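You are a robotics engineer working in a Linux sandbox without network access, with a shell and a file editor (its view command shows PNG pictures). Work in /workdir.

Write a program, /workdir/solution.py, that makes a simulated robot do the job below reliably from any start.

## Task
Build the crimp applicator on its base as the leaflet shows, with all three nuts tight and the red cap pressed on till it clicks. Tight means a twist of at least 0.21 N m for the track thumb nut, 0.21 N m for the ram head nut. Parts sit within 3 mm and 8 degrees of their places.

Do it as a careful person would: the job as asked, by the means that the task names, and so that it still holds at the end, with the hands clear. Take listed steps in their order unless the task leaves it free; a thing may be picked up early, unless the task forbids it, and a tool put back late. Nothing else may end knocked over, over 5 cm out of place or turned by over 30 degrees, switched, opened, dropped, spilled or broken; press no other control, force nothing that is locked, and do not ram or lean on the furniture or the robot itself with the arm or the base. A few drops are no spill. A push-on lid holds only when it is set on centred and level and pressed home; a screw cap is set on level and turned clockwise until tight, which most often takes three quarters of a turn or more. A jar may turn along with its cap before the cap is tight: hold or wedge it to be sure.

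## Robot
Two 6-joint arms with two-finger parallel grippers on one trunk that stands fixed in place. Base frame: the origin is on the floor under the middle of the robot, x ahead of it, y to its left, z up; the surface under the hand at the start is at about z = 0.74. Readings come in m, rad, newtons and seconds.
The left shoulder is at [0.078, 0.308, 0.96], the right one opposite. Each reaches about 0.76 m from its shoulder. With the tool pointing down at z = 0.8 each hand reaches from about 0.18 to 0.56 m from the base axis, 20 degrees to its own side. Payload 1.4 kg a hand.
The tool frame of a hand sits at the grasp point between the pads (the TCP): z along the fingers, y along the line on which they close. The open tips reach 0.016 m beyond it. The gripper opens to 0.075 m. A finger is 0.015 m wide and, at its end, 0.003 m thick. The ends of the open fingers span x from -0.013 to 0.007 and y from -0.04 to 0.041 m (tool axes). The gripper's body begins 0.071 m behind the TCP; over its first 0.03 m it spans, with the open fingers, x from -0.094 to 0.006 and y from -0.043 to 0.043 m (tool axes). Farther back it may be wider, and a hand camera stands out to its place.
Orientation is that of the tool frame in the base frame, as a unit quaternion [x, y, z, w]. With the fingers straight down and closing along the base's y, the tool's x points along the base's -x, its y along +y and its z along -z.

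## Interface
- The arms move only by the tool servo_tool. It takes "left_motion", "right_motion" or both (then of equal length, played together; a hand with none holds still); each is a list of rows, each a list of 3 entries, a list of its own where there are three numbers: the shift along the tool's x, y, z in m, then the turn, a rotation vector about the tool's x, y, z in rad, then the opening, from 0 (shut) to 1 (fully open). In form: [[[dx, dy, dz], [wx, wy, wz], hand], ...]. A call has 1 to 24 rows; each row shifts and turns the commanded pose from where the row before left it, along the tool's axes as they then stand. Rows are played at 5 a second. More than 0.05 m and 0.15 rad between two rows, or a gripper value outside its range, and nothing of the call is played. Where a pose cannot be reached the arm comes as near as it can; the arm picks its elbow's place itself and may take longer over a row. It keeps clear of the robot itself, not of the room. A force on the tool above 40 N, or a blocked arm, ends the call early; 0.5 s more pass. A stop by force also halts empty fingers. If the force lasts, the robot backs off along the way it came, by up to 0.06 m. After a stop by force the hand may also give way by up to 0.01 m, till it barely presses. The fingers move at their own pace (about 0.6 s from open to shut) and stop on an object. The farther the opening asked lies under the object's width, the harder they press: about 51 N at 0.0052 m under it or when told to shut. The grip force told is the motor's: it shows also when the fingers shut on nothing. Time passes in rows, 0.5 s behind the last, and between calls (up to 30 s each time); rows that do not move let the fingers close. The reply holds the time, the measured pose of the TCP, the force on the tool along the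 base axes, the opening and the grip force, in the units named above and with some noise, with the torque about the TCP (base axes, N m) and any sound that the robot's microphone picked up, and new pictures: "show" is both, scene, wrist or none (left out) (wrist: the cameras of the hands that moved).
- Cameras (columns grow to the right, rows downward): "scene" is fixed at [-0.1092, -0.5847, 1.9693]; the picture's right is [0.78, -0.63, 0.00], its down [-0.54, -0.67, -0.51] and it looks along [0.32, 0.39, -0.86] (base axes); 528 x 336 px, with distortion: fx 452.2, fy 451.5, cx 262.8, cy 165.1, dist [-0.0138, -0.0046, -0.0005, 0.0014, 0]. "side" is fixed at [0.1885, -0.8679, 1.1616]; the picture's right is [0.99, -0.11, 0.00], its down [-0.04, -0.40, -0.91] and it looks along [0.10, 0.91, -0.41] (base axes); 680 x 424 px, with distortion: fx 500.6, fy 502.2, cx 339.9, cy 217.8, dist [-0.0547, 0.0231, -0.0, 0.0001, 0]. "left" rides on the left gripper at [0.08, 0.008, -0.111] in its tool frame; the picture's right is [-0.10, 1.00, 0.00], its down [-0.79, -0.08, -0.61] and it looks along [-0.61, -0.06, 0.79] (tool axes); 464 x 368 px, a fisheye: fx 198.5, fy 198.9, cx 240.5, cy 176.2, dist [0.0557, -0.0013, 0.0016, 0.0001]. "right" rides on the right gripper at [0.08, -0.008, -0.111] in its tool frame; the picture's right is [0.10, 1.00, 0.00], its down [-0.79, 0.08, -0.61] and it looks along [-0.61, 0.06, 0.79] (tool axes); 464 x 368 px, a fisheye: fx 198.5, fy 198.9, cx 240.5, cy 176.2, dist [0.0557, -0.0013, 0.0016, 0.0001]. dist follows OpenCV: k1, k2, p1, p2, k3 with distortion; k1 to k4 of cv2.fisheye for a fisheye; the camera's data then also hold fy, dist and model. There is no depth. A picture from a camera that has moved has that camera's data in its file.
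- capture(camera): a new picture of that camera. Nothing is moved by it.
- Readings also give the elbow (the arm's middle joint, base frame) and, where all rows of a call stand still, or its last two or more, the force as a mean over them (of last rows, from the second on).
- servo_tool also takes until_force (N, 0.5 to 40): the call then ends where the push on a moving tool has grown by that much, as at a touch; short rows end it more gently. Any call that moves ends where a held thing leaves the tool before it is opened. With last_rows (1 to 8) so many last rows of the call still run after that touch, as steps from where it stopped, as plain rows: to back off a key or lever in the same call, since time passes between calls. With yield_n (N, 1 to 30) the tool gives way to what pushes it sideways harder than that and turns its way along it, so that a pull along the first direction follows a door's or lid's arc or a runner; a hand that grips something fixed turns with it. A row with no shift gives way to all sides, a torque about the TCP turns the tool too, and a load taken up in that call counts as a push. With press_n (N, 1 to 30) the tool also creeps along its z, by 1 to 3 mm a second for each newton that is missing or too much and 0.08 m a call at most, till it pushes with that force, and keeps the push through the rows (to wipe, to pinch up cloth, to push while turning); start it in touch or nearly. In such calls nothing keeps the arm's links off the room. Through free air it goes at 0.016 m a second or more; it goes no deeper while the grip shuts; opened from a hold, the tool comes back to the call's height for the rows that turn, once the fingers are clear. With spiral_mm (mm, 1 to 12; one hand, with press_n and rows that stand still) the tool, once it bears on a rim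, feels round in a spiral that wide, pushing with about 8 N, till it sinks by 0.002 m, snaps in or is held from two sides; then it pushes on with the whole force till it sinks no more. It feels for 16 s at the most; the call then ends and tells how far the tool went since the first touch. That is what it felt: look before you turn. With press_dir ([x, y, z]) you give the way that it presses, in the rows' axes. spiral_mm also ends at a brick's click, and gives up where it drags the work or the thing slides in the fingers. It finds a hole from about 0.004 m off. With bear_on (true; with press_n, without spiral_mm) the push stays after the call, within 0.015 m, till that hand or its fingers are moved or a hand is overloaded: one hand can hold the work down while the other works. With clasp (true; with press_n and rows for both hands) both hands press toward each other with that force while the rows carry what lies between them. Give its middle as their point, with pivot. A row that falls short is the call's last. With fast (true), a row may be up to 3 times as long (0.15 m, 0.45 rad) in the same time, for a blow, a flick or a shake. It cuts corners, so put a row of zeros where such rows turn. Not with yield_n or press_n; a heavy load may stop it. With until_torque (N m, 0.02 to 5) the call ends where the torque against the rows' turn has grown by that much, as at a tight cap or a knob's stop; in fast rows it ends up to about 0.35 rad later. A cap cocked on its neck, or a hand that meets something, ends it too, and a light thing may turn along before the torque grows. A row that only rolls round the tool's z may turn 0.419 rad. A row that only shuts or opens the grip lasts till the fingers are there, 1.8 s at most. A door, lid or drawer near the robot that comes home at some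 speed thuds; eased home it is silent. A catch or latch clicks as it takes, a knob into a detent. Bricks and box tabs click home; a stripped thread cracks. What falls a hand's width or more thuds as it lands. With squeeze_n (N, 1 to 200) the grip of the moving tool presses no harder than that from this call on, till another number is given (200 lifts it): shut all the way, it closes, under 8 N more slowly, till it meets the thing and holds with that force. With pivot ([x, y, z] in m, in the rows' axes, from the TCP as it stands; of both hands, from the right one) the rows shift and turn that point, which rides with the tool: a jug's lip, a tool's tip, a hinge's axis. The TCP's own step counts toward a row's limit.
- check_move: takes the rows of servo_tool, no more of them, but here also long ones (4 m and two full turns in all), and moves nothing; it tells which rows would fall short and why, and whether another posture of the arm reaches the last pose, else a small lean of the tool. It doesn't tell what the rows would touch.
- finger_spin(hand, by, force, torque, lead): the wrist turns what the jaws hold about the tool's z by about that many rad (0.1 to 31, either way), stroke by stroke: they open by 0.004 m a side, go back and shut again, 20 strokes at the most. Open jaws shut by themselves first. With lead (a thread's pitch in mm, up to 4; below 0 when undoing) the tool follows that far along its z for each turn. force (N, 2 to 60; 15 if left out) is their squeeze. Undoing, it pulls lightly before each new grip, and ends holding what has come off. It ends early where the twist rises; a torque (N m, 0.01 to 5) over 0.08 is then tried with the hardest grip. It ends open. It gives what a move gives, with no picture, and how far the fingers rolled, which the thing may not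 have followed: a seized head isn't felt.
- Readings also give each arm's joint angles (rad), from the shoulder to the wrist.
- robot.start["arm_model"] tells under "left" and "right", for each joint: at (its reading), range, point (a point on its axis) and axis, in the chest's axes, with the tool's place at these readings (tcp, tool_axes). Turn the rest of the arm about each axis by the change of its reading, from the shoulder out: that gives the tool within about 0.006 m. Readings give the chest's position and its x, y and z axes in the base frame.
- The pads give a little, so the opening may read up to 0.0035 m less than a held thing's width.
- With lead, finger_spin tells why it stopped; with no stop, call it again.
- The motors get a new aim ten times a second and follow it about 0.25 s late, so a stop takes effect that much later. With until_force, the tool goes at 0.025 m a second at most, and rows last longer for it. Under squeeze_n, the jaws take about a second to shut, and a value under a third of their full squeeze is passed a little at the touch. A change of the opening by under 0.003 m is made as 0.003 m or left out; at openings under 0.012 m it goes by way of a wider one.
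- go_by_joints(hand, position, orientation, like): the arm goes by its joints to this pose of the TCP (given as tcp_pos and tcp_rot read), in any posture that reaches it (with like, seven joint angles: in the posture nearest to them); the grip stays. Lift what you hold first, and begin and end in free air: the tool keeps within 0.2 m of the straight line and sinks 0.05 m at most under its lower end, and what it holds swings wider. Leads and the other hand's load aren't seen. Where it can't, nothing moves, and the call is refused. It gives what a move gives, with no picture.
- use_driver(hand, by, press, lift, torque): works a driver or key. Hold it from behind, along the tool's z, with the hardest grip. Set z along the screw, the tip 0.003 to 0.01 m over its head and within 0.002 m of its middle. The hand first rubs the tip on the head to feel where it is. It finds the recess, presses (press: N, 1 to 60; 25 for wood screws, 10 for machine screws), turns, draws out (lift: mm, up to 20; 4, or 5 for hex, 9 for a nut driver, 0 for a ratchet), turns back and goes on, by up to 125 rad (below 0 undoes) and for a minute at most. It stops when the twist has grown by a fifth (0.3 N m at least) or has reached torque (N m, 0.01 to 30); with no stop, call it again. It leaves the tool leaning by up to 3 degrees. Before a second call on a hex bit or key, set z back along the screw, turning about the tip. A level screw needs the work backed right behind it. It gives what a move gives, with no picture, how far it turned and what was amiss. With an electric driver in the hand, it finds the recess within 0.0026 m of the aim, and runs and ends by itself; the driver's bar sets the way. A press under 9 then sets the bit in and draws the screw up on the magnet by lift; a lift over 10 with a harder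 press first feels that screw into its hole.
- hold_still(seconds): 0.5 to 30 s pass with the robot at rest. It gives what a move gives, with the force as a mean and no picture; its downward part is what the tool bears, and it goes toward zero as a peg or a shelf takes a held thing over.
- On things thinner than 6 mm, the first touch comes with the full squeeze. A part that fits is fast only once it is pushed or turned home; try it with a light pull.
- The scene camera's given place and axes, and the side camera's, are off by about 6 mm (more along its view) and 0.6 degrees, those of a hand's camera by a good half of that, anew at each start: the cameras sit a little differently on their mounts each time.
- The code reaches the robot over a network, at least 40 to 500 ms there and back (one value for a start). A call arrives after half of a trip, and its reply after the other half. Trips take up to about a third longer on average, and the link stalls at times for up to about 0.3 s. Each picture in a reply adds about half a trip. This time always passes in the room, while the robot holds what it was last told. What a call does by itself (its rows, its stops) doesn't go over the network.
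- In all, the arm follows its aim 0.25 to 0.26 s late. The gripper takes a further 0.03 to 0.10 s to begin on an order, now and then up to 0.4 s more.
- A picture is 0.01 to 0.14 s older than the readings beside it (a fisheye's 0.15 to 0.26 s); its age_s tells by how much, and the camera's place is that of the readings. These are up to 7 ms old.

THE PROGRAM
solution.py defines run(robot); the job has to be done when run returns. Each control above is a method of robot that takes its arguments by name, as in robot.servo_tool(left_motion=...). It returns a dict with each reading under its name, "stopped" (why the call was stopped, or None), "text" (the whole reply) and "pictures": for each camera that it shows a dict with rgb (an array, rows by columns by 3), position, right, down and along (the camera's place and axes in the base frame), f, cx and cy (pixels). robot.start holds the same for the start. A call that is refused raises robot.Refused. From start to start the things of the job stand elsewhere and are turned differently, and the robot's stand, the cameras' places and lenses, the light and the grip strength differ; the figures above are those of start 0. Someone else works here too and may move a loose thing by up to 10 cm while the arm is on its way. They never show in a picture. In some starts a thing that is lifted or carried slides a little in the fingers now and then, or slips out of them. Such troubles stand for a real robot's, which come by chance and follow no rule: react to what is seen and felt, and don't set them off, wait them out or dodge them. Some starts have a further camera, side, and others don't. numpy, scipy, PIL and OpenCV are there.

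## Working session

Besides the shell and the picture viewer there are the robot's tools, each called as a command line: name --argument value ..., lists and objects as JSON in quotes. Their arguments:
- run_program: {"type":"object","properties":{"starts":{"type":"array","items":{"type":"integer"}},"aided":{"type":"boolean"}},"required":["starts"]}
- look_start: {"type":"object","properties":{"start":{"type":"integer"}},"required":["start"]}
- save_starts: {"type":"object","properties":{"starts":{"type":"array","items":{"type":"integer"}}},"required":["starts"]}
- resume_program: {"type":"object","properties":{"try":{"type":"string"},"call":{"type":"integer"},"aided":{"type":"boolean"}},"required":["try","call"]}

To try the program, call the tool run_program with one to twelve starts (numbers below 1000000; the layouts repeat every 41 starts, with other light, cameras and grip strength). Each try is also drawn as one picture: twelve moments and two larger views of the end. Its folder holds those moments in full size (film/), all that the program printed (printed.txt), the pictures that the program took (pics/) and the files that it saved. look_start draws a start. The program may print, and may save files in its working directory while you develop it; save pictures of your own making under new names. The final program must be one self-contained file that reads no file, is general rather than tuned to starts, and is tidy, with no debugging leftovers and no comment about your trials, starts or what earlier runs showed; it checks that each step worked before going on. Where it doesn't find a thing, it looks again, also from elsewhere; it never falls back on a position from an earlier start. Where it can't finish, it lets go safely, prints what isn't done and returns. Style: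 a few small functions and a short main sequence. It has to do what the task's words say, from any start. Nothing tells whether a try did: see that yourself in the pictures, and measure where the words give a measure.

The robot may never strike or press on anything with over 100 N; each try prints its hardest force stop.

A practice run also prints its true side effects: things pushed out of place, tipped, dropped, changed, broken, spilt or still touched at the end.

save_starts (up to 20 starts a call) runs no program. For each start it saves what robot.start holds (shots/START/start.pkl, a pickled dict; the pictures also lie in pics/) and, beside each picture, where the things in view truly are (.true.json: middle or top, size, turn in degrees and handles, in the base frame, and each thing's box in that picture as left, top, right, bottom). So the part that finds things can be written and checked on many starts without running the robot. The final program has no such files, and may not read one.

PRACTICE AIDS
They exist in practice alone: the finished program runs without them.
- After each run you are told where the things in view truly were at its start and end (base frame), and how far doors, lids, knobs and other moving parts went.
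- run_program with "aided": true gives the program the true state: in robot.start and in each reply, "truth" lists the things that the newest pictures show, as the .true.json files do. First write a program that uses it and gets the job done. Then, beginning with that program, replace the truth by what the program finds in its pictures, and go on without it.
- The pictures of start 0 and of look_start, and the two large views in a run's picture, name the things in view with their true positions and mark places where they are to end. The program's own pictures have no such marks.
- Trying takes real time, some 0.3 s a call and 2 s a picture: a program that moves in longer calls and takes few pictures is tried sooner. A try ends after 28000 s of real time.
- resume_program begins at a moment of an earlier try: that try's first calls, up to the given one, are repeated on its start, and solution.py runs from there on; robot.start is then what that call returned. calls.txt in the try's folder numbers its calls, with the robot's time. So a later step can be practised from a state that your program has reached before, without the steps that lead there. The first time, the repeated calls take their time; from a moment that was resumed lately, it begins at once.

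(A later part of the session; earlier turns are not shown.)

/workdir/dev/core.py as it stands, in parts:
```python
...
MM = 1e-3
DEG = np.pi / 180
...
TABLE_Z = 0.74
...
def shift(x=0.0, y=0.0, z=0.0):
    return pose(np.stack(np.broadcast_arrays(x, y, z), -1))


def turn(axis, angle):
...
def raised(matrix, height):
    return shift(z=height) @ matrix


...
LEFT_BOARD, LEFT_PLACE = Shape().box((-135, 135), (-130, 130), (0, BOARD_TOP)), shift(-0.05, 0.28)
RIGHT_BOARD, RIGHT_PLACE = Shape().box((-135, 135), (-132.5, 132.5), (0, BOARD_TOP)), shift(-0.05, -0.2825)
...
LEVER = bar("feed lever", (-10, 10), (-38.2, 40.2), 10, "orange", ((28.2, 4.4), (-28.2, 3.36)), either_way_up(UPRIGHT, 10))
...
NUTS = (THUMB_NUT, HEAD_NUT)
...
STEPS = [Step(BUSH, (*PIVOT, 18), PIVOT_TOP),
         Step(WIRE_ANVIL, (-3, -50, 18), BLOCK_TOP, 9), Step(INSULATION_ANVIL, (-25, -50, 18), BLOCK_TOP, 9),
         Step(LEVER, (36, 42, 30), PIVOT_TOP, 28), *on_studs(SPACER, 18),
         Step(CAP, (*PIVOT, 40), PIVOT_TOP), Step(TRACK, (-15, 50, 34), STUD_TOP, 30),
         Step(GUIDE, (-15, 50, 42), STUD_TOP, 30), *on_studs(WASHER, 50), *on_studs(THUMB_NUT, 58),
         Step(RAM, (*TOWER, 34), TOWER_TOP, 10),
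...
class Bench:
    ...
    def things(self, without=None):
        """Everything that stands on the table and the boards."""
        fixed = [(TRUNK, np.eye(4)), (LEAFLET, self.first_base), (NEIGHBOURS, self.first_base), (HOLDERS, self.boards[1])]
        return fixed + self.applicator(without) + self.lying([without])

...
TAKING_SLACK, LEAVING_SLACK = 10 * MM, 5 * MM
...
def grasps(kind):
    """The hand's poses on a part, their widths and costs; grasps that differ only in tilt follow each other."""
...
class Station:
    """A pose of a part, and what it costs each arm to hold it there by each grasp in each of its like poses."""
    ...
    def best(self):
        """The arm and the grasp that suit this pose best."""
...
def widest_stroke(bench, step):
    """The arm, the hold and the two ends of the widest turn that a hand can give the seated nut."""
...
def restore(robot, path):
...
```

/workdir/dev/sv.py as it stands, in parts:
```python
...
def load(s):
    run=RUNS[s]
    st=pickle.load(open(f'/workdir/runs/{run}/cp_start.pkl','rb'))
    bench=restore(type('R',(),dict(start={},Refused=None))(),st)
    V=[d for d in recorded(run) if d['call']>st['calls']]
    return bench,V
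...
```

```bash
cd /workdir; for r in runs/036*; do echo == $r; cut -c1-700 $r/log.txt; done
```

```text
== runs/036_start30
   4 search 0.37726242025697765 718 [ 0.58 -0.02  0.73]
   8 tuning from 147
  13 left fingers [ 4.23 -0.49 -3.29  3.63 -1.49  2.38] 0.6385002881046055
  23   not at rest [ 1.49  0.82 -0.41 -0.03  0.   -0.02]
  24   not at rest [ 1.48  0.91 -0.41 -0.02  0.01 -0.02]
  25   not at rest [ 1.48  0.81 -0.41 -0.03  0.   -0.03]
  26   not at rest [ 1.47  0.78 -0.23  0.05 -0.02 -0.03]
  29   not at rest [ 1.97  0.09  0.06 -0.04 -0.06  0.05]
  29   not at rest [ 1.92  0.11  0.07 -0.04 -0.07  0.05]
  30   not at rest [ 1.92  0.11  0.07 -0.04 -0.07  0.04]
  31   not at rest [ 1.84  0.11  0.08 -0.03 -0.06  0.04]
  32   not at rest [ 1.52  0.66 -0.94  0.01  0.05  0.01]
  33   not at rest [ 1.55  0.55 -1.03  0.    0.06  0.  ]
  34   not at rest [ 1.62  0.52 -1.01  0.01  0.08  0.  ]
  35   not at rest [ 1.69  0.63 -1.    0.01  0.07  0.  ]
  39 search 0.18035532755879957 723 [ 0.6  -0.02  0.74]
  41 search 0.38694274484795177 784 [ 0.6  -0.01  0.75]
  44 tuning from 106
  49 right fingers [-3.61  0.39  3.99  4.67 -3.69  2.09] 0.5453800280502558
  55 right 0.34 679 [-1.94  5.29  0.29 15.48  0.08 10.35]
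  57 right 0.34 787 [2.21 1.2  0.96 6.73 5.79 1.33]
  69 search 0.36780259223558953 683 [ 0.58 -0.05  0.74]
  69 tuning from 119
  71 misses [1.37 0.63 0.67 0.2  0.35 0.54 0.56 0.3  0.74 0.4  0.9  1.93 2.23 0.49 1.5  0.16 1.4  0.67 1.25 1.72 1.22]
  71 CHECKPOINT start 75
  71 STEP 0 pivot bush attempt 0
  73 search 0.37839537361064557 701 [ 0.58 -0.05  0.74]
  83   not at rest [ 1.52  0.4   0.1   0.03 -0.08  0.  ]
  84   not at rest [ 1.43  0.31  0.01  0.03 -0.07  0.  ]
  85   not at rest [ 1.43  0.41  0.01  0.03 -0.07  0.  ]
  86   not at rest [ 1.43  0.41  0.11  0.03 -0.07  0.01]
  87   not at rest [ 1.79  0.28 -0.08  0.02 -0.08 -0.02]
  88   not at rest [ 1.78  0.28 -0.09  0.02 -0.08 -0.03]
  89   not at rest [ 1.73  0.29  0.03  0.01 -0.11 -0.02]
  90   not at rest [ 1.73  0.29 -0.07  0.01 -0.1  -0.03]
  92   not at rest [ 1.2   0.7  -0.28 -0.05 -0.05 -0.  ]
  93   not at rest [ 1.27  0.7  -0.28 -0.05 -0.06 -0.  ]
  93   not at rest [ 1.18  0.71 -0.28 -0.06 -0.05 -0.  ]
  94   not at rest [ 1.23  0.72 -0.26 -0.06 -0.04  0.  ]
  95 board 0.6667310980398506 [-1.69  0.92 -0.04 -0.01 -0.01  0.07]
 108 board 0.4049419511273533 [-0.43 -2.41  0.    0.02 -0.02  0.11]
 125 parts pivot bush 1.06 [45,204] t0 | wire anvil 0.96 [-174,-163] t4 | insulation anvil 0.97 [-206,-404] t7 | feed lever 0.57 [-56,419] t18 | track spacer 0.83 [-138,129] t11 | track spacer 0.81 [-199,241] t8 | red cap 0.87 [106,102] t0 | feed track 0.86 [-147,335] t0 | strip guide 1.02 [-77,336] t0 | drag washer 1.12 [-92,241] t0 | drag washer 1.04 [-19,374] t0 | thumb nut 1.04 [-26,241] t0 | thumb nut 0.98 [17,299] t8 | ram 1.07 [0,-197] t0 | wire crimper 0.83 [42,-287] t0 | insulation crimper 0.50 [42,-357] t0 | wire dial 0.82 [-89,-152] t2 | insulation dial 1.01 [-103,-271] t5 | guard 0.83 [-88,-348] t0 |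 head nut 0.74 [-235,-342] t4
 133   base 0.4 751 [-1.35  0.66 -0.39 -0.13 -0.1   0.09]
 134    reach [-2.09  3.44 -0.26 -0.25 -0.47  0.22] [-3.2 -1.6 -0.7]
 134    reach [-1.02  2.32 -2.99 -0.07  0.18 -0.01] [ 1.1  0.5 -0.1]
 134    reach [ 3.68  0.46  2.17  0.19  0.26 -0.27] [ 2.7  0.7 -0.1]
 135   shut [ 4.   -0.84  2.36  0.51  0.3  -0.42] width 51.9 of 52.0
 137   drawn [-6.5   4.61 -1.91  0.95 -7.65  0.48] [21.   3.  -0.9]
 139   drawn [-11.15   4.55  -2.48   0.92  -6.64  -0.24] [17.6 -1.  -0.5]
 141   drawn [-12.4    5.83  -2.93   1.02  -6.79  -0.08] [21.  -0.8 -0.3]
 142   drawn [-15.78   5.9   -3.63   1.07  -6.46  -0.38] [24.1  0.5 -0.1]
 146 search 0.3931339205036757 727 [ 0.58 -0.05  0.74]
 146 base moved [ 0.36 -7.79  0.    0.    0.   -1.01]
 151   not at rest [ 0.66  0.89 -1.18 -0.07  0.01 -0.04]
 152   not at rest [ 0.61  0.79 -1.28 -0.05  0.03 -0.05]
 153   not at rest [ 0.61  0.79 -1.28 -0.05  0.02 -0.06]
 154   not at rest [ 0.64  0.77 -1.27 -0.05  0.03 -0.06]
 157   choices [(np.float64(0.84), np.float64(0.66), 'L', 0), (np.float64(0.84), np.float64(0.67), 'L', 0), (np.float64(0.76), np.float64(0.67), 'f', 1), (np.float64(0.76), np.float64(0.68), 'f', 1), (np.float64(0.74), np.float64(0.66), 'L', 179)]
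 157   examined pivot bush 0.66 170 moved 1.9 True board 0.77 89 TRUTH d [  5.2 -19.1  -0.5] tilt 0/0
 157 plan pivot bush 6.4 [('left', 0, 0, 142.5, [0.62, 0.02, 0.76], [0.0, 0.0, 1.0])]
 159   hover 0.6 85 [-0.32 -0.56 -0.3  -0.03  0.01 -0.01]
 160    reach [-1.09 -0.32 -1.02  0.    0.02  0.13] [-2.8  0.1  0.5]
 161   shut [-1.8  -0.2  -0.42 -0.12 -0.03 -0.03] width 23.8 of 24.6
 162   held 0.44 61 [-0.58 -0.14 -0.45  0.02  0.3  -0.01]
 163   lifted [-1.82 -0.36 32.12  0.08  0.37 -0.1 ] [ 1.7 -0.2 -0.9] w 23.8
 165   base 0.38 788 [ 1.43  1.25 -0.41  0.07  0.02  0.01]
 165   held 0.63 60 [ 0.22  0.08 -0.15  0.    0.7  -0.  ]
 166   base 0.38 769 [ 1.04  1.69  0.06 -0.12 -0.2   0.02]
 166   held 0.64 60 [ 0.18  0.04 -0.24 -0.04  0.29  0.03]
 168   peck aim [0. 0. 0.] got [-1.93 -1.27 -0.21] h -15.0 F [0.2 0.2 0.4]
 170   lower [-0.76 -1.37 -0.05] h -0.3 F [-1.  -0.3  7.1]
 172   base first 0.31 770 [-0.43 -0.16 -0.01 -0.08 -0.32 -0.02]
 173   base 0.31 770 [-0.44 -0.15 -0.01 -0.08 -0.32 -0.02]
 173   seat 0.40 50 [-0.02 -0.04  0.05 -0.52 -0.16 -0.  ] high 0.20 [ 0.09  0.15 18.87 -0.51  0.34 -0.  ]
 173 CHECKPOINT 0 174
 173 STEP 1 wire anvil attempt 0
 178   base 0.38 749 [ 0.28  0.15 -0.23  0.   -0.14 -0.04]
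 179    reach [ 0.14  2.44 -0.2   0.01  0.02  0.22] [-3.4 -1.5  0.1]
 180   shut [ 0.9   0.27 -0.09  0.22  0.35 -0.23] width 51.9 of 52.0
 182   drawn [-5.29  3.28 -0.64  0.33 -6.07  0.45] [17.9  3.2  0.3]
 184   drawn [-7.66  4.26 -1.47  0.41 -6.26  0.42] [18.4  0.4  0. ]
 185   drawn [-10.64   4.45  -2.17   0.39  -5.51   0.05] [18.  -0.2  0.1]
 187 stopped: stopped in row 8 (right hand): the arm was blocked; the commanded pose is now the measured one []
 188 TROUBLE the right arm was stopped
 188 STEP 1 wire anvil attempt 1
 192 stopped: stopped in row 13 (right hand): the force on the tool passed its limit at 40 N (the readings are from after the stop); the commanded pose is now the measured one []
 192 TROUBLE the right arm was stopped
 192 STEP 1 wire anvil attempt 2
 196    ['heard: thud, thud']
 196 stopped: stopped in row 11 (right hand): the held thing left the tool; the commanded pose is now the measured one []
 197    ['heard: thud']
 197 TROUBLE the right arm was stopped
 197 STEP 1 wire anvil attempt 3
 200 search 0.18808475566953922 441 [ 0.43 -0.32  0.78]
 202 search 0.4560743452873118 729 [ 0.4  -0.33  0.75]
 202 base moved [-171.5  -282.04    0.      0.      0.    -28.03]
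 213   not at rest [ 1.26  0.6  -0.31 -0.05 -0.06  0.01]
 214   not at rest [ 1.28  0.52 -0.41 -0.06 -0.05 -0.  ]
 215   not at rest [ 1.28  0.62 -0.31 -0.06 -0.06  0.01]
 215   not at rest [ 1.36  0.61 -0.46 -0.05 -0.05  0.01]
 217   not at rest [ 1.63  0.32 -0.15 -0.03 -0.09  0.01]
 218   not at rest [ 1.58  0.31 -0.26 -0.02 -0.08  0.02]
 219   not at rest [ 1.58  0.31 -0.26 -0.02 -0.08  0.01]
 219   not at rest [ 1.58  0.31 -0.26 -0.02 -0.07  0.01]
 220 board 0.6932494955718115 [0.49 0.48 0.   0.   0.01 0.18]
 233 board 0.4030541502708661 [ -40.51 -172.36   -0.01   -0.03    0.02    6.01]
 248 parts wire anvil 0.50 [-265,138] t9 | insulation anvil 0.92 [-231,-413] t5 | feed lever 0.41 [-56,421] t16 | track spacer 0.85 [-139,128] t6 | track spacer 0.84 [-198,241] t14 | red cap 0.90 [106,102] t2 | feed track 0.89 [-147,335] t0 | strip guide 0.99 [-78,336] t0 | drag washer 1.12 [-92,241] t0 | drag washer 0.99 [-20,374] t0 | thumb nut 1.03 [-26,241] t0 | thumb nut 0.97 [16,299] t16 | ram 0.95 [-43,-366] t0 | wire crimper 0.66 [8,-451] t0 | insulation crimper 0.44 [15,-521] t0 | wire dial 0.33 [-110,-281] t0 | insulation dial 0.98 [-137,-449] t2 | guard 0.73 [-115,-525] t0 | head nut 0.00 [-235,-342] t4
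 263   not at rest [ 0.97 -1.07 -0.06 -0.06 -0.1   0.01]
 264   not at rest [ 1.02 -1.06 -0.15 -0.06 -0.09  0.  ]
 270   not at rest [ 1.48  0.44 -0.54 -0.02 -0.03 -0.03]
 271   not at rest [ 1.45  0.45 -0.45 -0.02 -0.03 -0.04]
 271   not at rest [ 1.44  0.49 -0.4   0.   -0.04 -0.04]
 272   not at rest [ 1.44  0.39 -0.4  -0.01 -0.05 -0.04]
 274   not at rest [ 1.69  0.58 -0.03  0.01 -0.05 -0.  ]
 275   not at rest [ 1.65  0.58 -0.03  0.01 -0.06 -0.01]
 276   not at rest [ 1.65  0.58 -0.03  0.   -0.05 -0.01]
 277   not at rest [ 1.65  0.58 -0.01  0.   -0.05 -0.01]
 288 parts feed lever 0.48 [-57,418] t20 | insulation crimper 0.45 [15,-521] t0 | wire dial 0.34 [-108,-276] t0 | head nut 0.26 [21,-342] t56
 292   not at rest [ 0.46  1.23 -1.04 -0.05  0.03 -0.05]
 293   not at rest [ 0.53  1.23 -1.04 -0.05  0.03 -0.05]
 294   not at rest [ 0.51  1.3  -1.04 -0.05  0.03 -0.04]
 295   not at rest [ 0.49  1.19 -0.97 -0.05  0.03 -0.02]
 298   not at rest [-0.09 -0.81 -1.06 -0.12 -0.07 -0.05]
 299   not at rest [ 0.   -0.74 -1.13 -0.12 -0.07 -0.04]
 299   not at rest [-0.01 -0.83 -1.09 -0.12 -0.07 -0.04]
 300   not at rest [ 0.   -0.77 -1.1  -0.12 -0.07 -0.04]
 301   choices [(np.float64(0.16), np.float64(0.07), 'f', 13), (np.float64(0.15), np.float64(0.05), 'L', 0)]
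 301   examined wire anvil 0.07 152 moved 0.6 False board 0.62 134 TRUTH d [130.7 558.  749.3] tilt 90/14
 301 TROUBLE the wire anvil is not where it was
 301 STEP 1 wire anvil attempt 4
 303 search 0.401632712508124 353 [ 0.41 -0.33  0.75]
 313   not at rest [ 1.62  0.71  0.01 -0.05 -0.05 -0.  ]
 314   not at rest [ 1.62  0.71  0.01 -0.05 -0.05 -0.  ]
 314   not at rest [ 1.54  0.73 -0.08 -0.05 -0.04 -0.  ]
 315   not at rest [ 1.6   0.73 -0.08 -0.05 -0.05 -0.01]
 317   not at rest [ 1.69  0.05 -0.27  0.   -0.03 -0.01]
 318   not at rest [ 1.69  0.05 -0.27  0.   -0.03 -0.01]
 319   not at rest [ 1.69  0.14 -0.27  0.01 -0.03 -0.  ]
 319   not at rest [ 1.56  0.14 -0.29  0.01 -0.03 -0.01]
 320 board 0.6767541305166851 [-0.3  -0.09  0.   -0.   -0.   -0.05]
 334 board 0.3966253136863194 [-0.09  0.62  0.01  0.    0.    0.05]
 351 parts wire anvil 0.40 [-256,101] t96 | insulation anvil 0.96 [-230,-413] t3 | feed lever 0.48 [-56,419] t19 | track spacer 0.83 [-140,127] t15 | track spacer 0.80 [-198,241] t11 | red cap 0.90 [106,102] t0 | feed track 0.90 [-147,335] t0 | strip guide 1.01 [-77,336] t0 | drag washer 1.15 [-92,240] t1 | drag washer 1.00 [-19,375] t0 | thumb nut 1.06 [-26,241] t8 | thumb nut 0.99 [17,299] t9 | ram 0.93 [-43,-366] t0 | wire crimper 0.66 [7,-451] t0 | insulation crimper 0.41 [15,-520] t0 | wire dial 0.35 [-108,-276] t0 | insulation dial 0.96 [-137,-449] t0 | guard 0.75 [-115,-525] t0 | head nut 0.00 [21,-342] t56
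 367   not at rest [ 1.55  0.52 -0.13 -0.02 -0.04 -0.04]
 368   not at rest [ 1.55  0.52 -0.13 -0.02 -0.04 -0.05]
 369   not at rest [ 1.5   0.4  -0.12 -0.02 -0.04 -0.05]
 370   not at rest [ 1.5   0.4  -0.12 -0.02 -0.04 -0.05]
 372   not at rest [ 1.13  0.54 -0.05  0.   -0.05 -0.01]
 373   not at rest [ 1.13  0.54 -0.05  0.   -0.05 -0.01]
 374   not at rest [ 1.05  0.42  0.09  0.03 -0.05 -0.01]
 375   not at rest [ 1.11  0.42  0.1   0.03 -0.06 -0.02]
 378   not at rest [ 0.44 -1.04 -0.13 -0.08 -0.06 -0.04]
 379   not at rest [ 0.55 -1.02 -0.21 -0.08 -0.06 -0.04]
 380   not at rest [ 0.48 -1.09 -0.21 -0.09 -0.05 -0.04]
 381   not at rest [ 0.5  -1.01 -0.13 -0.08 -0.07 -0.02]
 395 parts wire anvil 0.46 [-108,-234] t33 | insulation crimper 0.41 [15,-520] t0 | wire dial 0.35 [-108,-276] t0 | head nut 0.27 [-17,-326] t92
 405   not at rest [ 1.41  0.88 -1.6   0.01  0.08 -0.09]
 406   not at rest [ 1.52  0.89 -1.54  0.01  0.07 -0.09]
 407   not at rest [ 1.5   1.   -1.52  0.01  0.08 -0.08]
 408   not at rest [ 1.45  0.99 -1.56  0.01  0.08 -0.09]
 408   choices [(np.float64(0.26), np.float64(0.22), 'f', 25), (np.float64(0.26), np.float64(0.25), 'f', 106), (np.float64(0.2), np.float64(0.12), 'L', 0), (np.float64(0.18), np.float64(0.13), 'L', 90)]
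 408   examined wire anvil 0.22 115 moved 0.1 False board 0.36 53 TRUTH d [273.7 180.9 769.1] tilt 90/26
 409 plan wire anvil 27.7 [('right', 0, 0, -52.5, [0.42, 0.0, 0.74], [0.0, 0.0, 1.0]), ('right', 1, 0, -37.5, [0.38, -0.37, 0.76], [0.0, 0.0, 1.0])]
 415   hover 0.29 37 [2.8  0.39 1.21 0.75 0.11 0.32]
 418    reach [ 7.25 -1.61 -6.71  0.35  1.85 -0.74] [-5.9  1.2  4.5]
 419    reach [ 7.57 -3.13 -3.52  0.84  1.72 -0.89] [-4.6  0.6  5.4]
 420    reach [ 7.37 -2.77 -2.85  0.7   1.58 -0.79] [-2.8  1.9  6. ]
 421   shut [10.86 -7.19 -2.8   1.82  2.31 -1.14] width 0.0 of 8.0
 423 TROUBLE the fingers missed their hold
 423 STEP 1 wire anvil attempt 5
 431   not at rest [ 1.28  0.66 -1.24  0.01  0.03 -0.1 ]
 432   not at rest [ 1.28  0.67 -1.28  0.    0.03 -0.09]
 433   not at rest [ 1.29  0.6  -1.23 -0.    0.03 -0.11]
 434   not at rest [ 1.35  0.59 -1.37 -0.01 -0.   -0.12]
 435   choices [(np.float64(0.26), np.float64(0.19), 'L', 0), (np.float64(0.26), np.float64(0.22), 'f', 23), (np.float64(0.25), np.float64(0.23), 'f', 106), (np.float64(0.21), np.float64(0.16), 'L', 90)]
 435   examined wire anvil 0.19 87 moved 3.9 True board 0.43 52 TRUTH d [272.8 183.1 766.1] tilt 90/0
 435 TROUBLE the wire anvil is not where it was
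 435 STEP 1 wire anvil attempt 6
 437 search 0.4104714211682916 358 [ 0.41 -0.33  0.75]
 448   not at rest [ 1.15  0.72 -0.08 -0.03 -0.04  0.05]
 449   not at rest [ 1.15  0.7   0.14  0.05 -0.05  0.05]
 450   not at rest [ 1.18  0.68 -0.01  0.05 -0.02  0.05]
 451   not at rest [ 1.2   0.7  -0.01  0.04 -0.02  0.05]
 452   not at rest [ 1.65  0.65  0.02  0.01 -0.07  0.03]
 453   not at rest [ 1.76  0.65 -0.07  0.01 -0.07  0.02]
 454   not at rest [ 1.7   0.54 -0.08  0.02 -0.06  0.02]
 455   not at rest [ 1.67  0.58 -0.14  0.   -0.06  0.02]
 456 board 0.6913185503999028 [-0.04  0.06 -0.   -0.   -0.01 -0.14]
 470 board 0.045288292109407734 [-166.   -110.4    -0.      0.01    0.     14.94]
 486 parts wire anvil 0.51 [46,-487] t95 | insulation anvil 0.63 [-230,-414] t10 | feed lever 0.44 [-56,418] t17 | track spacer 0.85 [-139,128] t12 | track spacer 0.71 [-198,241] t11 | red cap 0.88 [105,102] t0 | feed track 0.90 [-147,335] t0 | strip guide 1.01 [-77,336] t0 | drag washer 1.13 [-92,240] t0 | drag washer 0.98 [-19,374] t0 | thumb nut 1.06 [-26,240] t0 | thumb nut 1.00 [17,298] t16 | ram 0.47 [2,-323] t52 | wire crimper 0.26 [-75,-524] t87 | insulation crimper 0.25 [21,-321] t90 | wire dial 0.35 [-110,-280] t0 | insulation dial 0.97 [-137,-448] t4 | guard 0.25 [-37,-529] t90 | head nut 0.26 [32,-365] t180
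 500   not at rest [ 0.74 -1.49 -0.17 -0.1  -0.07  0.02]
 501   not at rest [ 0.79 -1.58 -0.08 -0.09 -0.07  0.02]
 502   not at rest [ 0.83 -1.58 -0.08 -0.09 -0.06  0.01]
 503   not at rest [ 0.74 -1.58 -0.18 -0.09 -0.06  0.01]
 508   not at rest [ 1.36  0.24 -0.14 -0.   -0.01  0.01]
 509   not at rest [ 1.37  0.31 -0.13  0.   -0.01  0.01]
 510   not at rest [ 1.33  0.34 -0.14 -0.01 -0.01  0.06]
 511   not at rest [ 1.33  0.34 -0.14 -0.02 -0.01  0.05]
 513   not at rest [ 1.08  0.64 -0.09 -0.01 -0.05  0.04]
 524 parts feed lever 0.52 [-56,419] t19 | wire crimper 0.00 [-75,-524] t87 | insulation crimper 0.25 [13,-373] t87 | wire dial 0.35 [-130,-325] t0 | guard 0.00 [-37,-529] t90 | head nut 0.29 [44,-395] t90
< truncated lines 202-385 >
....02  0.4   0.53] [ 0.  -1.4  0.1]
 264   shut [-0.06 -2.1   1.78  0.05  0.52  0.51] width 7.2 of 8.0
 264   not at rest [-1.64  0.21 -0.67  0.19 -0.09  0.01]
 265   not at rest [-1.67  0.27 -0.66  0.2  -0.11  0.01]
 267   not at rest [-1.68  0.21 -0.66  0.2  -0.1   0.01]
 268   not at rest [-1.68  0.31 -0.66  0.2  -0.1   0.01]
 268   held 0.58 35 [0.68 0.05 0.16 0.18 0.03 0.26]
 269   lifted [ 1.63 -2.43 37.   -0.55 -0.5  -0.02] [ 0.5 -0.8 -1.5] w 7.2
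 275   held 0.55 37 [ 0.36 -0.03  0.09  0.19  0.12  0.15]
 277   set down [-0.51 -0.11 -1.87  0.07  0.23 -0.11] [0.2 0.1 1.8]
 283   not at rest [-1.16  0.71  0.29  0.11  0.04 -0.09]
 284   not at rest [-1.21  0.73  0.34  0.11  0.03 -0.09]
 285   not at rest [-1.19  0.65  0.34  0.11  0.02 -0.09]
 286   not at rest [-1.27  0.75  0.33  0.11  0.04 -0.08]
 287   choices [(np.float64(0.75), np.float64(0.6), 'L', 0), (np.float64(0.67), np.float64(0.59), 'L', 0), (np.float64(0.58), np.float64(0.58), 'f', 0), (np.float64(0.52), np.float64(0.42), 'f', 0), (np.float64(0.33), np.float64(0.23), 'L', 90)]
 287   examined wire anvil 0.60 129 moved 2.9 True board 0.80 54 TRUTH d [ 12.9 -10.2  -0.5] tilt 0/0
 288 plan wire anvil 8.5 [('left', 1, 0, -37.5, [0.44, 0.07, 0.76], [0.0, 0.0, 1.0])]
 290   not at rest [-1.4   0.85  0.29  0.15  0.   -0.06]
 291   not at rest [-1.4   0.85  0.19  0.14  0.02 -0.06]
 291   not at rest [-1.42  0.85  0.19  0.14  0.01 -0.05]
 292   not at rest [-1.42  0.95  0.28  0.14  0.02 -0.05]
 293   hover 0.65 77 [ 0.07 -0.38  0.07  0.03  0.06 -0.78]
 294    reach [ 1.45  1.19 -0.63  0.02  0.25  0.36] [ 0.2 -0.7  0.5]
 294    reach [ 1.67 -1.26  1.18 -0.07  0.13 -0.36] [ 0.   0.  -0.6]
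 294    reach [ 0.72 -0.89  0.35  0.07 -0.04 -0.24] [-1.6  0.1  0.1]
 295   shut [-0.1   1.35 -0.84 -0.02  0.   -0.18] width 16.8 of 18.0
 295   not at rest [-1.45  0.69 -0.1   0.1   0.05 -0.04]
 297   not at rest [-1.51  0.72 -0.04  0.09  0.05 -0.02]
 298   not at rest [-1.43  0.8  -0.03  0.1   0.05 -0.02]
 299   not at rest [-1.48  0.72 -0.16  0.09  0.06 -0.02]
 299   held 0.57 45 [-1.07 -0.14 -0.49  0.2  -0.07 -0.01]
 300   lifted [-0.88  0.17 36.95 -0.01  0.08  0.03] [-0.2 -0.1 -0.4] w 16.8
 305   base 0.5 699 [-0.65  0.42  0.03  0.09  0.11  0.1 ]
 305   held 0.67 45 [ 0.46 -0.06 -0.25  0.2   0.17 -0.02]
 307   base 0.43 672 [-1.19  0.76 -0.53  0.06  0.06  0.05]
 307   held 0.48 46 [ 0.17  0.21 -0.51 -0.15  0.04  0.02]
 308   peck aim [0. 0. 0.] got [-1.77  1.13 -0.22] h -8.6 F [0.8 0.3 0.5]
 310   lower [-0.96  0.62 -0.31] h 1.9 F [-1.9 -0.1  7.4]
 312   base 0.41 662 [-1.3   1.11 -0.52  0.07 -0.12  0.13]
 312   seat 0.34 51 [ 0.07 -0.09  1.98  0.16  0.2  -0.12] high 0.26 [-0.02 -0.07  5.86 -0.13 -0.04 -0.59]
 312 CHECKPOINT 1 353
 312 STEP 2 insulation anvil attempt 0
 319   choices [(np.float64(0.47), np.float64(0.4), 'L', 0), (np.float64(0.42), np.float64(0.41), 'f', 0), (np.float64(0.34), np.float64(0.23), 'L', 90), (np.float64(0.33), np.float64(0.26), 'f', 104), (np.float64(0.31), np.float64(0.27), 'f', 86)]
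 320   examined insulation anvil 0.40 152 moved 2.1 True board 0.41 507 TRUTH d [ 2.5 -6.7 -0.2] tilt 0/0
 320 plan insulation anvil 2.7 [('right', 0, 1, -7.5, [0.41, 0.07, 0.76], [0.0, 0.0, 1.0])]
 322   hover 0.4 70 [0.41 1.71 0.47 0.02 0.06 1.71]
 323    reach [ 0.19 -1.03  0.06  0.1  -0.08 -0.02] [ 0.2 -0.9  0.4]
 324   shut [ 0.22 -0.79  0.3   0.22  0.07 -0.07] width 7.2 of 8.0
 324   slid? 0.24 0.29 [ 0.91  0.04 -1.61 -0.14 -0.18 -0.19]
 324   held 0.24 48 [ 0.11  0.03 -0.18 -0.08 -0.02 -0.02]
 326   lifted [ 1.37  0.64 37.33  0.54 -0.76  0.01] [-0.6  0.4 -0.9] w 7.2
 329   base first 0.33 585 [-0.77  1.36 -0.64  0.13  0.12  0.15]
 330   base 0.33 584 [-0.8   1.33 -0.63  0.12  0.12  0.15]
 330   held 0.43 48 [ 0.42 -0.02 -0.28 -0.14  0.37 -0.07]
 331   base first 0.32 473 [ 0.08 -0.06 -0.14  0.21  0.24  0.08]
 331   base 0.32 473 [ 0.08 -0.06 -0.14  0.21  0.24  0.08]
 332   slid? 0.26 0.3 [ 0.67 -0.07 -1.79  0.03 -0.72 -0.19]
 332   held 0.26 48 [-0.06 -0.01 -0.11 -0.02 -0.08 -0.  ]
 334   peck aim [0. 0. 0.] got [-1.35  0.26  0.14] h -10.7 F [ 0.4 -0.2  2.4]
 335   lower [-1.37  0.29  0.11] h 0.5 F [-2.8 -2.3  5.4]
 337   base first 0.33 450 [ 0.17 -0.09  1.02  0.3   0.24  0.21]
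 337   base 0.33 450 [ 0.17 -0.09  1.02  0.3   0.24  0.21]
 337   seat 0.32 46 [-0.06  0.11  0.88 -0.29 -0.28 -0.17] high 0.35 [-0.06 -0.07  3.07  0.84 -0.34 -0.13]
 340   base first 0.35 509 [-0.99  0.4   1.03  0.15 -0.17  0.24]
 340   base 0.35 509 [-0.99  0.4   1.03  0.15 -0.17  0.24]
 340   seat 0.18 51 [ 0.12 -0.01  1.27  0.75  0.87  0.27] high 0.37 [-0.09 -0.06  2.95 -0.05 -1.94 -0.13]
 344   base 0.38 395 [ 0.22 -1.12  0.85 -0.11  0.03 -0.14]
 344   seat 0.10 43 [-0.05 -0.02 -0.13  0.15 -0.18  0.11] high 0.13 [-0.03 -0.01  6.2   0.16  0.18  0.25]
 344 TROUBLE the insulation anvil is not in its seat
 344 STEP 2 insulation anvil attempt 1
 350   choices [(np.float64(0.51), np.float64(0.34), 'L', 0), (np.float64(0.5), np.float64(0.38), 'f', 0), (np.float64(0.25), np.float64(0.23), 'f', 29), (np.float64(0.14), np.float64(0.07), 'L', 0)]
 350   examined insulation anvil 0.34 100 moved 4.3 True board 0.43 135 TRUTH d [ 7.5 -8.7 -2.1] tilt 0/0
 351 plan insulation anvil 3.2 [('left', 0, 0, 0.0, [0.41, 0.07, 0.76], [0.0, 0.0, 1.0])]
 355   not at rest [-1.32  0.08  0.03  0.16 -0.    0.04]
 356   not at rest [-1.32  0.16  0.03  0.18  0.01  0.04]
 357   not at rest [-1.37  0.17  0.02  0.17  0.    0.04]
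 358   not at rest [-1.37  0.17  0.02  0.18  0.01  0.03]
 358   hover 0.43 49 [ 0.5  -0.55  0.53  0.01  0.02 -0.31]
 360    reach [-0.49  0.04 -0.26  0.08  0.1   0.01] [0.7 0.8 1.2]
 360   shut [-0.58 -0.21  0.15  0.13  0.12  0.03] width 7.2 of 8.0
 361   not at rest [-1.22  0.26 -0.46  0.15 -0.02  0.02]
 362   not at rest [-1.22  0.16 -0.46  0.15 -0.02  0.02]
 364   not at rest [-1.22  0.16 -0.46  0.16 -0.03  0.02]
 365   not at rest [-1.16  0.18 -0.46  0.15 -0.03  0.02]
 366   held 0.43 27 [-0.34 -0.   -0.19  0.02 -0.12  0.01]
 367   lifted [ 0.62  0.38 35.38  0.   -0.04  0.05] [ 1.   0.4 -0.9] w 7.2
 369   not at rest [-1.56  0.21 -0.13  0.17  0.01  0.05]
 370   not at rest [-1.61  0.18 -0.12  0.17  0.02  0.05]
 371   not at rest [-1.61  0.18 -0.12  0.16  0.01  0.05]
 373   not at rest [-1.52  0.18 -0.11  0.16  0.02  0.01]
 373   base 0.5 471 [ 0.04 -0.04 -0.07  0.03  0.1  -0.01]
 374   slid? 0.42 0.51 [ 1.23  0.12 -2.6  -0.26 -0.69  0.16]
 374   held 0.42 47 [ 0.19 -0.01 -0.27 -0.13  0.02 -0.01]
 375   not at rest [-1.53  0.13  0.04  0.14  0.01  0.02]
 376   not at rest [-1.58  0.15  0.02  0.14  0.01  0.02]
 378   not at rest [-1.46  0.11  0.12  0.15  0.02  0.03]
 379   not at rest [-1.41  0.16  0.1   0.14  0.01  0.03]
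 380   base 0.44 430 [-0.39  0.22 -0.48 -0.02  0.21 -0.05]
 380   held 0.45 47 [-0.04 -0.01 -0.19  0.15 -0.2   0.15]
 382   peck aim [0. 0. 0.] got [-2.62  1.4   0.  ] h -1.4 F [-1.2  1.   5.7]
 383   peck aim [ 0.05 -0.07  0.06] got [-0.35  0.82  0.02] h -9.7 F [ 1.  -1.5  3.4]
 385   lower [-0.31  0.85 -0.01] h 1.9 F [ 1.3 -1.9  6.5]
 387   not at rest [-1.34  0.15 -0.08  0.13  0.04  0.04]
 388   not at rest [-1.28  0.21 -0.06  0.13  0.04  0.05]
 389   not at rest [-1.34  0.19 -0.04  0.13  0.04  0.05]
 390   not at rest [-1.31  0.24 -0.04  0.13  0.03  0.04]
 390   base 0.42 447 [0.35 0.98 0.   0.11 0.16 0.06]
 390   seat 0.43 42 [ 0.08 -0.08  0.61  0.53  0.16 -0.31] high 0.47 [ 0.17  0.06 14.55 -0.46  1.21 -0.05]
 393   base 0.47 596 [-1.26  0.02 -0.52  0.05 -0.   -0.12]
 393   seat 0.24 48 [ 0.04  0.06  0.36 -0.68  0.23  0.01] high 0.50 [-0.05  0.07  2.95  0.36 -1.01  0.13]
 395   base 0.41 636 [ 0.1   1.11 -0.17  0.06  0.08  0.08]
 395   seat 0.45 43 [ 0.16  0.16  1.84 -0.3   0.15 -0.77] high 0.48 [ 0.14 -0.05  3.    0.38 -0.04 -0.91]
 395 TROUBLE the insulation anvil is not in its seat
 395 STEP 2 insulation anvil attempt 2
 404   choices [(np.float64(0.5), np.float64(0.39), 'f', 0), (np.float64(0.42), np.float64(0.25), 'L', 0), (np.float64(0.27), np.float64(0.25), 'f', 40), (np.float64(0.16), np.float64(0.09), 'L', 0)]
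 404   examined insulation anvil 0.39 107 moved 1.4 False board 0.44 138 TRUTH d [ 7.6 -9.3  2.1] tilt 0/0
 404 plan insulation anvil 2.6 [('left', 0, 1, 0.0, [0.41, 0.07, 0.76], [0.0, 0.0, 1.0])]
 409   not at rest [-1.26  0.16 -0.15  0.19 -0.02  0.02]
 410   not at rest [-1.36  0.16 -0.07  0.2  -0.01  0.02]
 411   not at rest [-1.29  0.22 -0.12  0.17 -0.01  0.03]
 412   not at rest [-1.24  0.16 -0.14  0.17 -0.01  0.03]
 413   hover 0.49 55 [ 0.95  1.32  0.18 -0.55  1.28 -0.19]
 414    reach [ 0.56 -0.74 -1.07  0.08  0.23 -0.06] [-0.7  0.2  1.1]
 415   shut [ 0.6  -0.33 -0.71 -0.01  0.25 -0.06] width 6.9 of 8.0
 415   not at rest [-1.32  0.44  0.11  0.13 -0.02  0.05]
 417   not at rest [-1.32  0.44  0.11  0.13 -0.02  0.05]
 418   not at rest [-1.32  0.44  0.11  0.13 -0.02  0.05]
 420   not at rest [-1.32  0.44  0.21  0.13 -0.03  0.05]
 421   held 0.54 28 [-0.12  0.06  0.07  0.04 -1.4   0.05]
 422   lifted [-0.74  0.92 33.7   0.02  0.1   0.1 ] [ 0.4 -0.2 -0.7] w 6.9
 424   not at rest [-1.51 -0.11 -0.15  0.16 -0.    0.02]
 425   not at rest [-1.61 -0.04 -0.16  0.15 -0.02  0.06]
 427   not at rest [-1.63 -0.02 -0.14  0.16 -0.01  0.07]
 428   not at rest [-1.62 -0.03 -0.13  0.15 -0.02  0.07]
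 429   base 0.51 446 [-0.56 -0.21  0.26  0.04  0.22 -0.18]
 429   held 0.57 42 [ 0.28  0.27  0.1  -0.11  0.49  0.24]
 431   not at rest [-1.57  0.24  0.    0.17  0.    0.05]
 432   not at rest [-1.57  0.24 -0.01  0.18  0.01  0.04]
 433   not at rest [-1.63  0.33 -0.07  0.14  0.01  0.08]
 435   not at rest [-1.58  0.34 -0.09  0.15  0.01  0.08]
 436   base 0.43 419 [-0.35  0.41 -0.32  0.08  0.21 -0.15]
 436   slid? 0.42 0.43 [ 0.05 -0.12 -0.09  0.04  0.2   0.13]
 436   held 0.42 42 [-0.01 -0.1  -0.02  0.02  0.09  0.01]
 438   peck aim [0. 0. 0.] got [-0.65  0.19 -0.18] h -7.6 F [0.6 0.1 3.7]
 440   lower [-0.42 -0.01 -0.24] h 4.0 F [ 1.3 -0.8  7.8]
 442   lower [-0.37  0.36 -0.22] h 3.7 F [ 0.4 -0.9  8.7]
 444   lower [-0.58  0.21 -0.26] h 3.5 F [-1.3  0.8 10.4]
 446   not at rest [-1.33  0.18  0.14  0.11 -0.09 -0.  ]
 447   not at rest [-1.34  0.1  -0.08  0.17 -0.01 -0.03]
 448   not at rest [-1.39 -0.01 -0.07  0.17 -0.01 -0.03]
 449   not at rest [-1.38  0.05 -0.04  0.17 -0.01 -0.03]
 449   base 0.46 409 [-0.34  0.12 -0.3  -0.04  0.3  -0.05]
 449   seat 0.51 51 [-0.15 -0.13  0.79  0.74  0.08 -0.1 ] high 0.55 [-0.15  0.07  3.16 -0.44  0.56 -0.16]
 452   base 0.47 606 [-1.37  0.28 -0.64  0.1   0.1  -0.09]
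 452   seat 0.20 48 [ 0.05 -0.05  0.33 -0.63  0.6   0.19] high 0.45 [-0.08 -0.02  2.84  0.7  -1.24  0.08]
 454   not at rest [-1.85  0.47  0.01  0.09  0.07 -0.1 ]
 455   not at rest [-1.83  0.48  0.17  0.09  0.06 -0.08]
 456   not at rest [-1.83  0.48  0.07  0.1   0.07 -0.08]
 457   not at rest [-1.92  0.56  0.13  0.09  0.07 -0.07]
 457   base first 0.2 447 [-2.01  1.65  0.09  0.44  1.03 -0.09]
 458   base 0.23 429 [ 3.61 -0.8  -3.5  -0.04 -0.06 -0.54]
 458 TROUBLE the base is not where it was
 458 STEP 2 insulation anvil attempt 3
 463 search 0.3402555755977617 802 [0.44 0.12 0.74]
 463   base first 0.33 782 [ 0.94  0.16 -0.97  0.03 -0.12  0.06]
 464   base 0.34 782 [ 1.04  0.23 -1.08  0.05 -0.13  0.09]
 464   seat 0.39 48 [ 0.03  0.03  0.25 -0.57  0.12  0.2 ] high 0.28 [-0.16 -0.08  5.09  0.34 -1.29 -0.37]
 464 CHECKPOINT 2 525
 464 STEP 3 feed lever attempt 0
 468 search 0.45669092036507986 741 [0.44 0.12 0.74]
 473   not at rest [-1.14 -0.24 -0.07  0.12  0.    0.01]
 474   not at rest [-1.23 -0.4   0.04  0.13 -0.    0.08]
 475   not at rest [-1.17 -0.43  0.05  0.15  0.02  0.06]
 476   not at rest [-1.25 -0.35  0.06  0.16  0.02  0.06]
 479   not at rest [-1.24  0.15 -0.04  0.1   0.    0.06]
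 480   not at rest [-1.25 -0.09 -0.14  0.08  0.02  0.04]
 481   not at rest [-1.15 -0.09 -0.14  0.08  0.01  0.04]
 482   not at rest [-1.21 -0.01 -0.13  0.09  0.02  0.05]
 486   not at rest [-0.02  1.78 -0.12 -0.01 -0.13 -0.03]
 487   not at rest [-0.12  1.68 -0.12 -0.01 -0.13 -0.03]
 488   not at rest [-0.04  1.76 -0.12 -0.01 -0.13 -0.03]
 489   not at rest [-0.15  1.74 -0.11  0.   -0.15 -0.04]
 490 board 0.6724165396768151 [ 0.02  0.02  0.   -0.    0.    0.01]
 501   not at rest [ 1.08 -0.01  0.08  0.1  -0.14  0.08]
 508 board 0.38768990714008283 [-0.27  0.39  0.    0.    0.    0.17]
 521 parts feed lever 0.92 [16,385] t0 | track spacer 1.13 [-166,199] t5 | track spacer 1.14 [-147,248] t7 | red cap 1.03 [108,56] t0 | feed track 0.98 [-183,328] t0 | strip guide 1.01 [-78,330] t0 | drag washer 1.14 [-91,234] t0 | drag washer 0.85 [-112,138] t27 | thumb nut 1.03 [-51,226] t2 | thumb nut 0.67 [-198,386] t5 | ram 0.90 [8,-201] t0 | wire crimper 1.00 [51,-290] t0 | insulation crimper 0.62 [52,-360] t0 | wire dial 0.66 [-165,-201] t1 | insulation dial 0.88 [-112,-263] t3 | guard 0.70 [-78,-353] t0 | head nut 0.54 [-119,-319] t16
 529   not at rest [-1.06 -0.09 -0.06 -0.02  0.05 -0.04]
 533   choices [(np.float64(0.85), np.float64(0.7), 'L', 0), (np.float64(0.84), np.float64(0.7), 'L', 0), (np.float64(0.75), np.float64(0.7), 'f', 0), (np.float64(0.74), np.float64(0.7), 'f', 0), (np.float64(0.69), np.float64(0.55), 'L', 0)]
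 533   examined feed lever 0.70 213 moved 0.4 True board 0.82 67 TRUTH d [18.  -9.2 -0.3] tilt 0/0
 533 plan feed lever 1.1 [('left', 0, 1, -180.0, [0.48, 0.16, 0.77], [0.0, 0.0, 1.0])]
 535   hover 0.71 106 [ 0.83  1.25 -0.97 -0.04  0.    0.19]
 536    reach [-0.48 -1.29 -1.17  0.1  -0.07 -0.05] [ 0.7 -0.7  0. ]
 537   shut [-0.25 -1.33 -0.74  0.17  0.05 -0.09] width 19.2 of 20.0
 538   held 0.69 83 [ 0.06 -0.08  0.4   0.19 -0.15  0.07]
 539   lifted [-1.08 -0.74 30.17 -0.14  0.45 -0.06] [-0.9 -0.3 -1.9] w 19.2
 542   not at rest [-1.39  0.33 -0.14  0.19  0.01  0.05]
 543   not at rest [-1.39  0.33 -0.14  0.19  0.01  0.05]
 544   not at rest [-1.39  0.35  0.01  0.23  0.01  0.04]
 545   not at rest [-1.43  0.36 -0.07  0.23  0.    0.03]
 545   base 0.42 371 [ 0.15 -0.25  0.27 -0.36 -0.34  0.14]
 545   held 0.64 83 [ 0.23  0.06 -0.4  -0.06  0.18  0.  ]
 547   not at rest [-1.37  0.19 -0.15  0.18  0.02  0.01]
 548   not at rest [-1.37  0.17 -0.14  0.2   0.01  0.01]
 549   not at rest [-1.42  0.14 -0.19  0.17  0.02  0.  ]
 549   not at rest [-1.29  0.13 -0.19  0.18  0.03  0.01]
 550   base 0.37 298 [-0.23  0.43 -0.47 -0.2  -0.37  0.1 ]
 550   held 0.66 83 [ 0.13  0.01 -0.25 -0.05  0.08 -0.  ]
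 551   peck aim [0. 0. 0.] got [-0.4   0.28 -0.18] h -12.7 F [ 0.7  0.3 -0.6]
 553   lower [-0.68  0.25 -0.29] h -0.8 F [-2.7  0.7  3.7]
 555   not at rest [-1.3   0.14 -0.    0.13 -0.02  0.03]
 556   not at rest [-1.35  0.13  0.01  0.12 -0.02  0.02]
 557   not at rest [-1.29  0.2   0.02  0.13 -0.02  0.03]
 558   not at rest [-1.29  0.2   0.04  0.12 -0.03  0.03]
 558   base 0.35 337 [ 0.19 -0.01 -0.18 -0.44 -0.2   0.17]
 558   seat 0.69 101 [-0.15  0.25  0.12  0.44 -0.26 -0.31] high 0.40 [-0.1  -0.32  5.19 -0.47  0.72 -0.4 ]
 559 CHECKPOINT 3 627
 560 END
```

```bash
cd /workdir/dev; export OMP_NUM_THREADS=1; cat > t20.py <<'E'
from core import *
import glob, json
class R: start={}; Refused=Exception
bench=restore(R,"/workdir/runs/036_start30/cp_start.pkl")
for a in bench.arms: a.tuning*=0
bench.loose=[]
L=STEPS[3]
xs=set()
for f in glob.glob('/workdir/shots/*/start.pkl'):
    s=int(f.split('/')[-2])
    for g in glob.glob(os.path.dirname(f)+'/**/*scene.true.json',recursive=True):
        d=json.load(open(g)); d=d if isinstance(d,list) else d.get('things',d)
        for t in d:
            if 'base' in t['name'] and t['centre'][0]>0.56: xs.add((s,*t['centre'][:2],t['yaw']))
print(sorted(xs))
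for x,y in ((0.59,-0.1),(0.59,-0.03),(0.59,0.05),(0.59,0.13),(0.54,-0.03)):
    bench.base=bench.first_base=shift(x,y,TABLE_Z); bench.boards=[bench.base@LEFT_PLACE,bench.base@RIGHT_PLACE]
    bench.seated=STEPS[:3]
    out=[]
    for lean in (0,5,8,11,14,17):
        st=Station(bench,LEVER,raised(bench.base@L.seat,2*MM)@turn('y',-lean*DEG),bench.things(),LEAVING_SLACK,L.descent)
        try:
            a,g=st.best(); out.append('%d: %s %.1f t%.0f'%(lean,'LR'[a],st.least[a,g]+grasps(LEVER)[2][g],(g%48*7.5+180)%360-180))
        except Trouble: out.append('%d: -'%lean)
    print(x,y,out)
    out=[]
    for i,step in enumerate(STEPS):
        bench.seated=STEPS[:i]
        st=Station(bench,step.kind,raised(bench.base@step.seat,2*MM),bench.things(),LEAVING_SLACK,step.descent)
        try:
            a,g=st.best(); out.append('%d%s%.0f'%(i,'LR'[a],st.least[a,g]+grasps(step.kind)[2][g]))
        except Trouble: out.append('%d--'%i)
        if step.kind in NUTS:
            bench.seated=STEPS[:i+1]
            try:
                arm,hold,lo,hi=widest_stroke(bench,step); out.append('(%s %.0f t%.0f)'%(arm.side[0],(hi-lo)/DEG,np.arccos(-hold[2,2])/DEG))
            except Trouble: out.append('(none)')
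    print('   ',*out)
E
time python t20.py
```

```text
[(9, 0.585, -0.03, -90.0), (10, 0.585, 0.07, -90.0), (15, 0.585, 0.02, -90.0), (30, 0.585, -0.03, -90.0), (34, 0.585, 0.07, -90.0), (40, 0.579, -0.015, -91.0)]
0.59 -0.1 ['0: -', '5: -', '8: -', '11: R 3.3 t-45', '14: R 2.5 t-38', '17: R 2.7 t-30']
    0R5 1R7 2R2 3-- 4R3 5R2 6R5 7R2 8R13 9R7 10R5 11R2 (l 120 t60) 12R2 (r 135 t45) 13R1 14R4 15R3 16R1 17R5 18R5 19R2 (r 120 t60)
0.59 -0.03 ['0: -', '5: -', '8: -', '11: L 3.9 t128', '14: L 4.1 t30', '17: R 3.5 t-38']
    0L5 1R7 2R2 3-- 4L2 5R3 6L4 7L2 8L8 9L6 10R7 11L2 (l 120 t45) 12R2 (r 120 t53) 13R1 14R4 15R4 16R1 17R6 18R5 19R2 (r 120 t75)
0.59 0.05 ['0: -', '5: -', '8: L 3.6 t128', '11: L 1.9 t22', '14: L 1.7 t8', '17: L 1.2 t158']
    0L4 1L7 2R5 3-- 4L2 5L2 6L4 7L1 8L7 9L4 10L5 11L1 (l 135 t30) 12L2 (l 135 t45) 13L2 14L5 15L5 16L2 17L7 18L6 19L3 (r 105 t75)
0.59 0.13 ['0: -', '5: -', '8: -', '11: L 1.1 t8', '14: L 0.7 t165', '17: L 0.7 t165']
    0L4 1L7 2L3 3-- 4L2 5L2 6L3 7L1 8L6 9L4 10L4 11L1 (l 165 t22) 12L1 (l 150 t38) 13L1 14L4 15L4 16L1 17L6 18L5 19L2 (l 105 t60)
0.54 -0.03 ['0: L 2.4 t30', '5: L 1.6 t142', '8: L 1.3 t150', '11: L 1.2 t158', '14: L 1.0 t158', '17: L 0.8 t165']
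    0L4 1R7 2R2 3L2 4L2 5R2 6L3 7L1 8L8 9L4 10L4 11L1 (l 150 t22) 12R1 (r 135 t45) 13R1 14R3 15R3 16R1 17R4 18R5 19R2 (r 135 t60)
real	0m49.360s
user	0m48.816s
sys	0m0.069s
```

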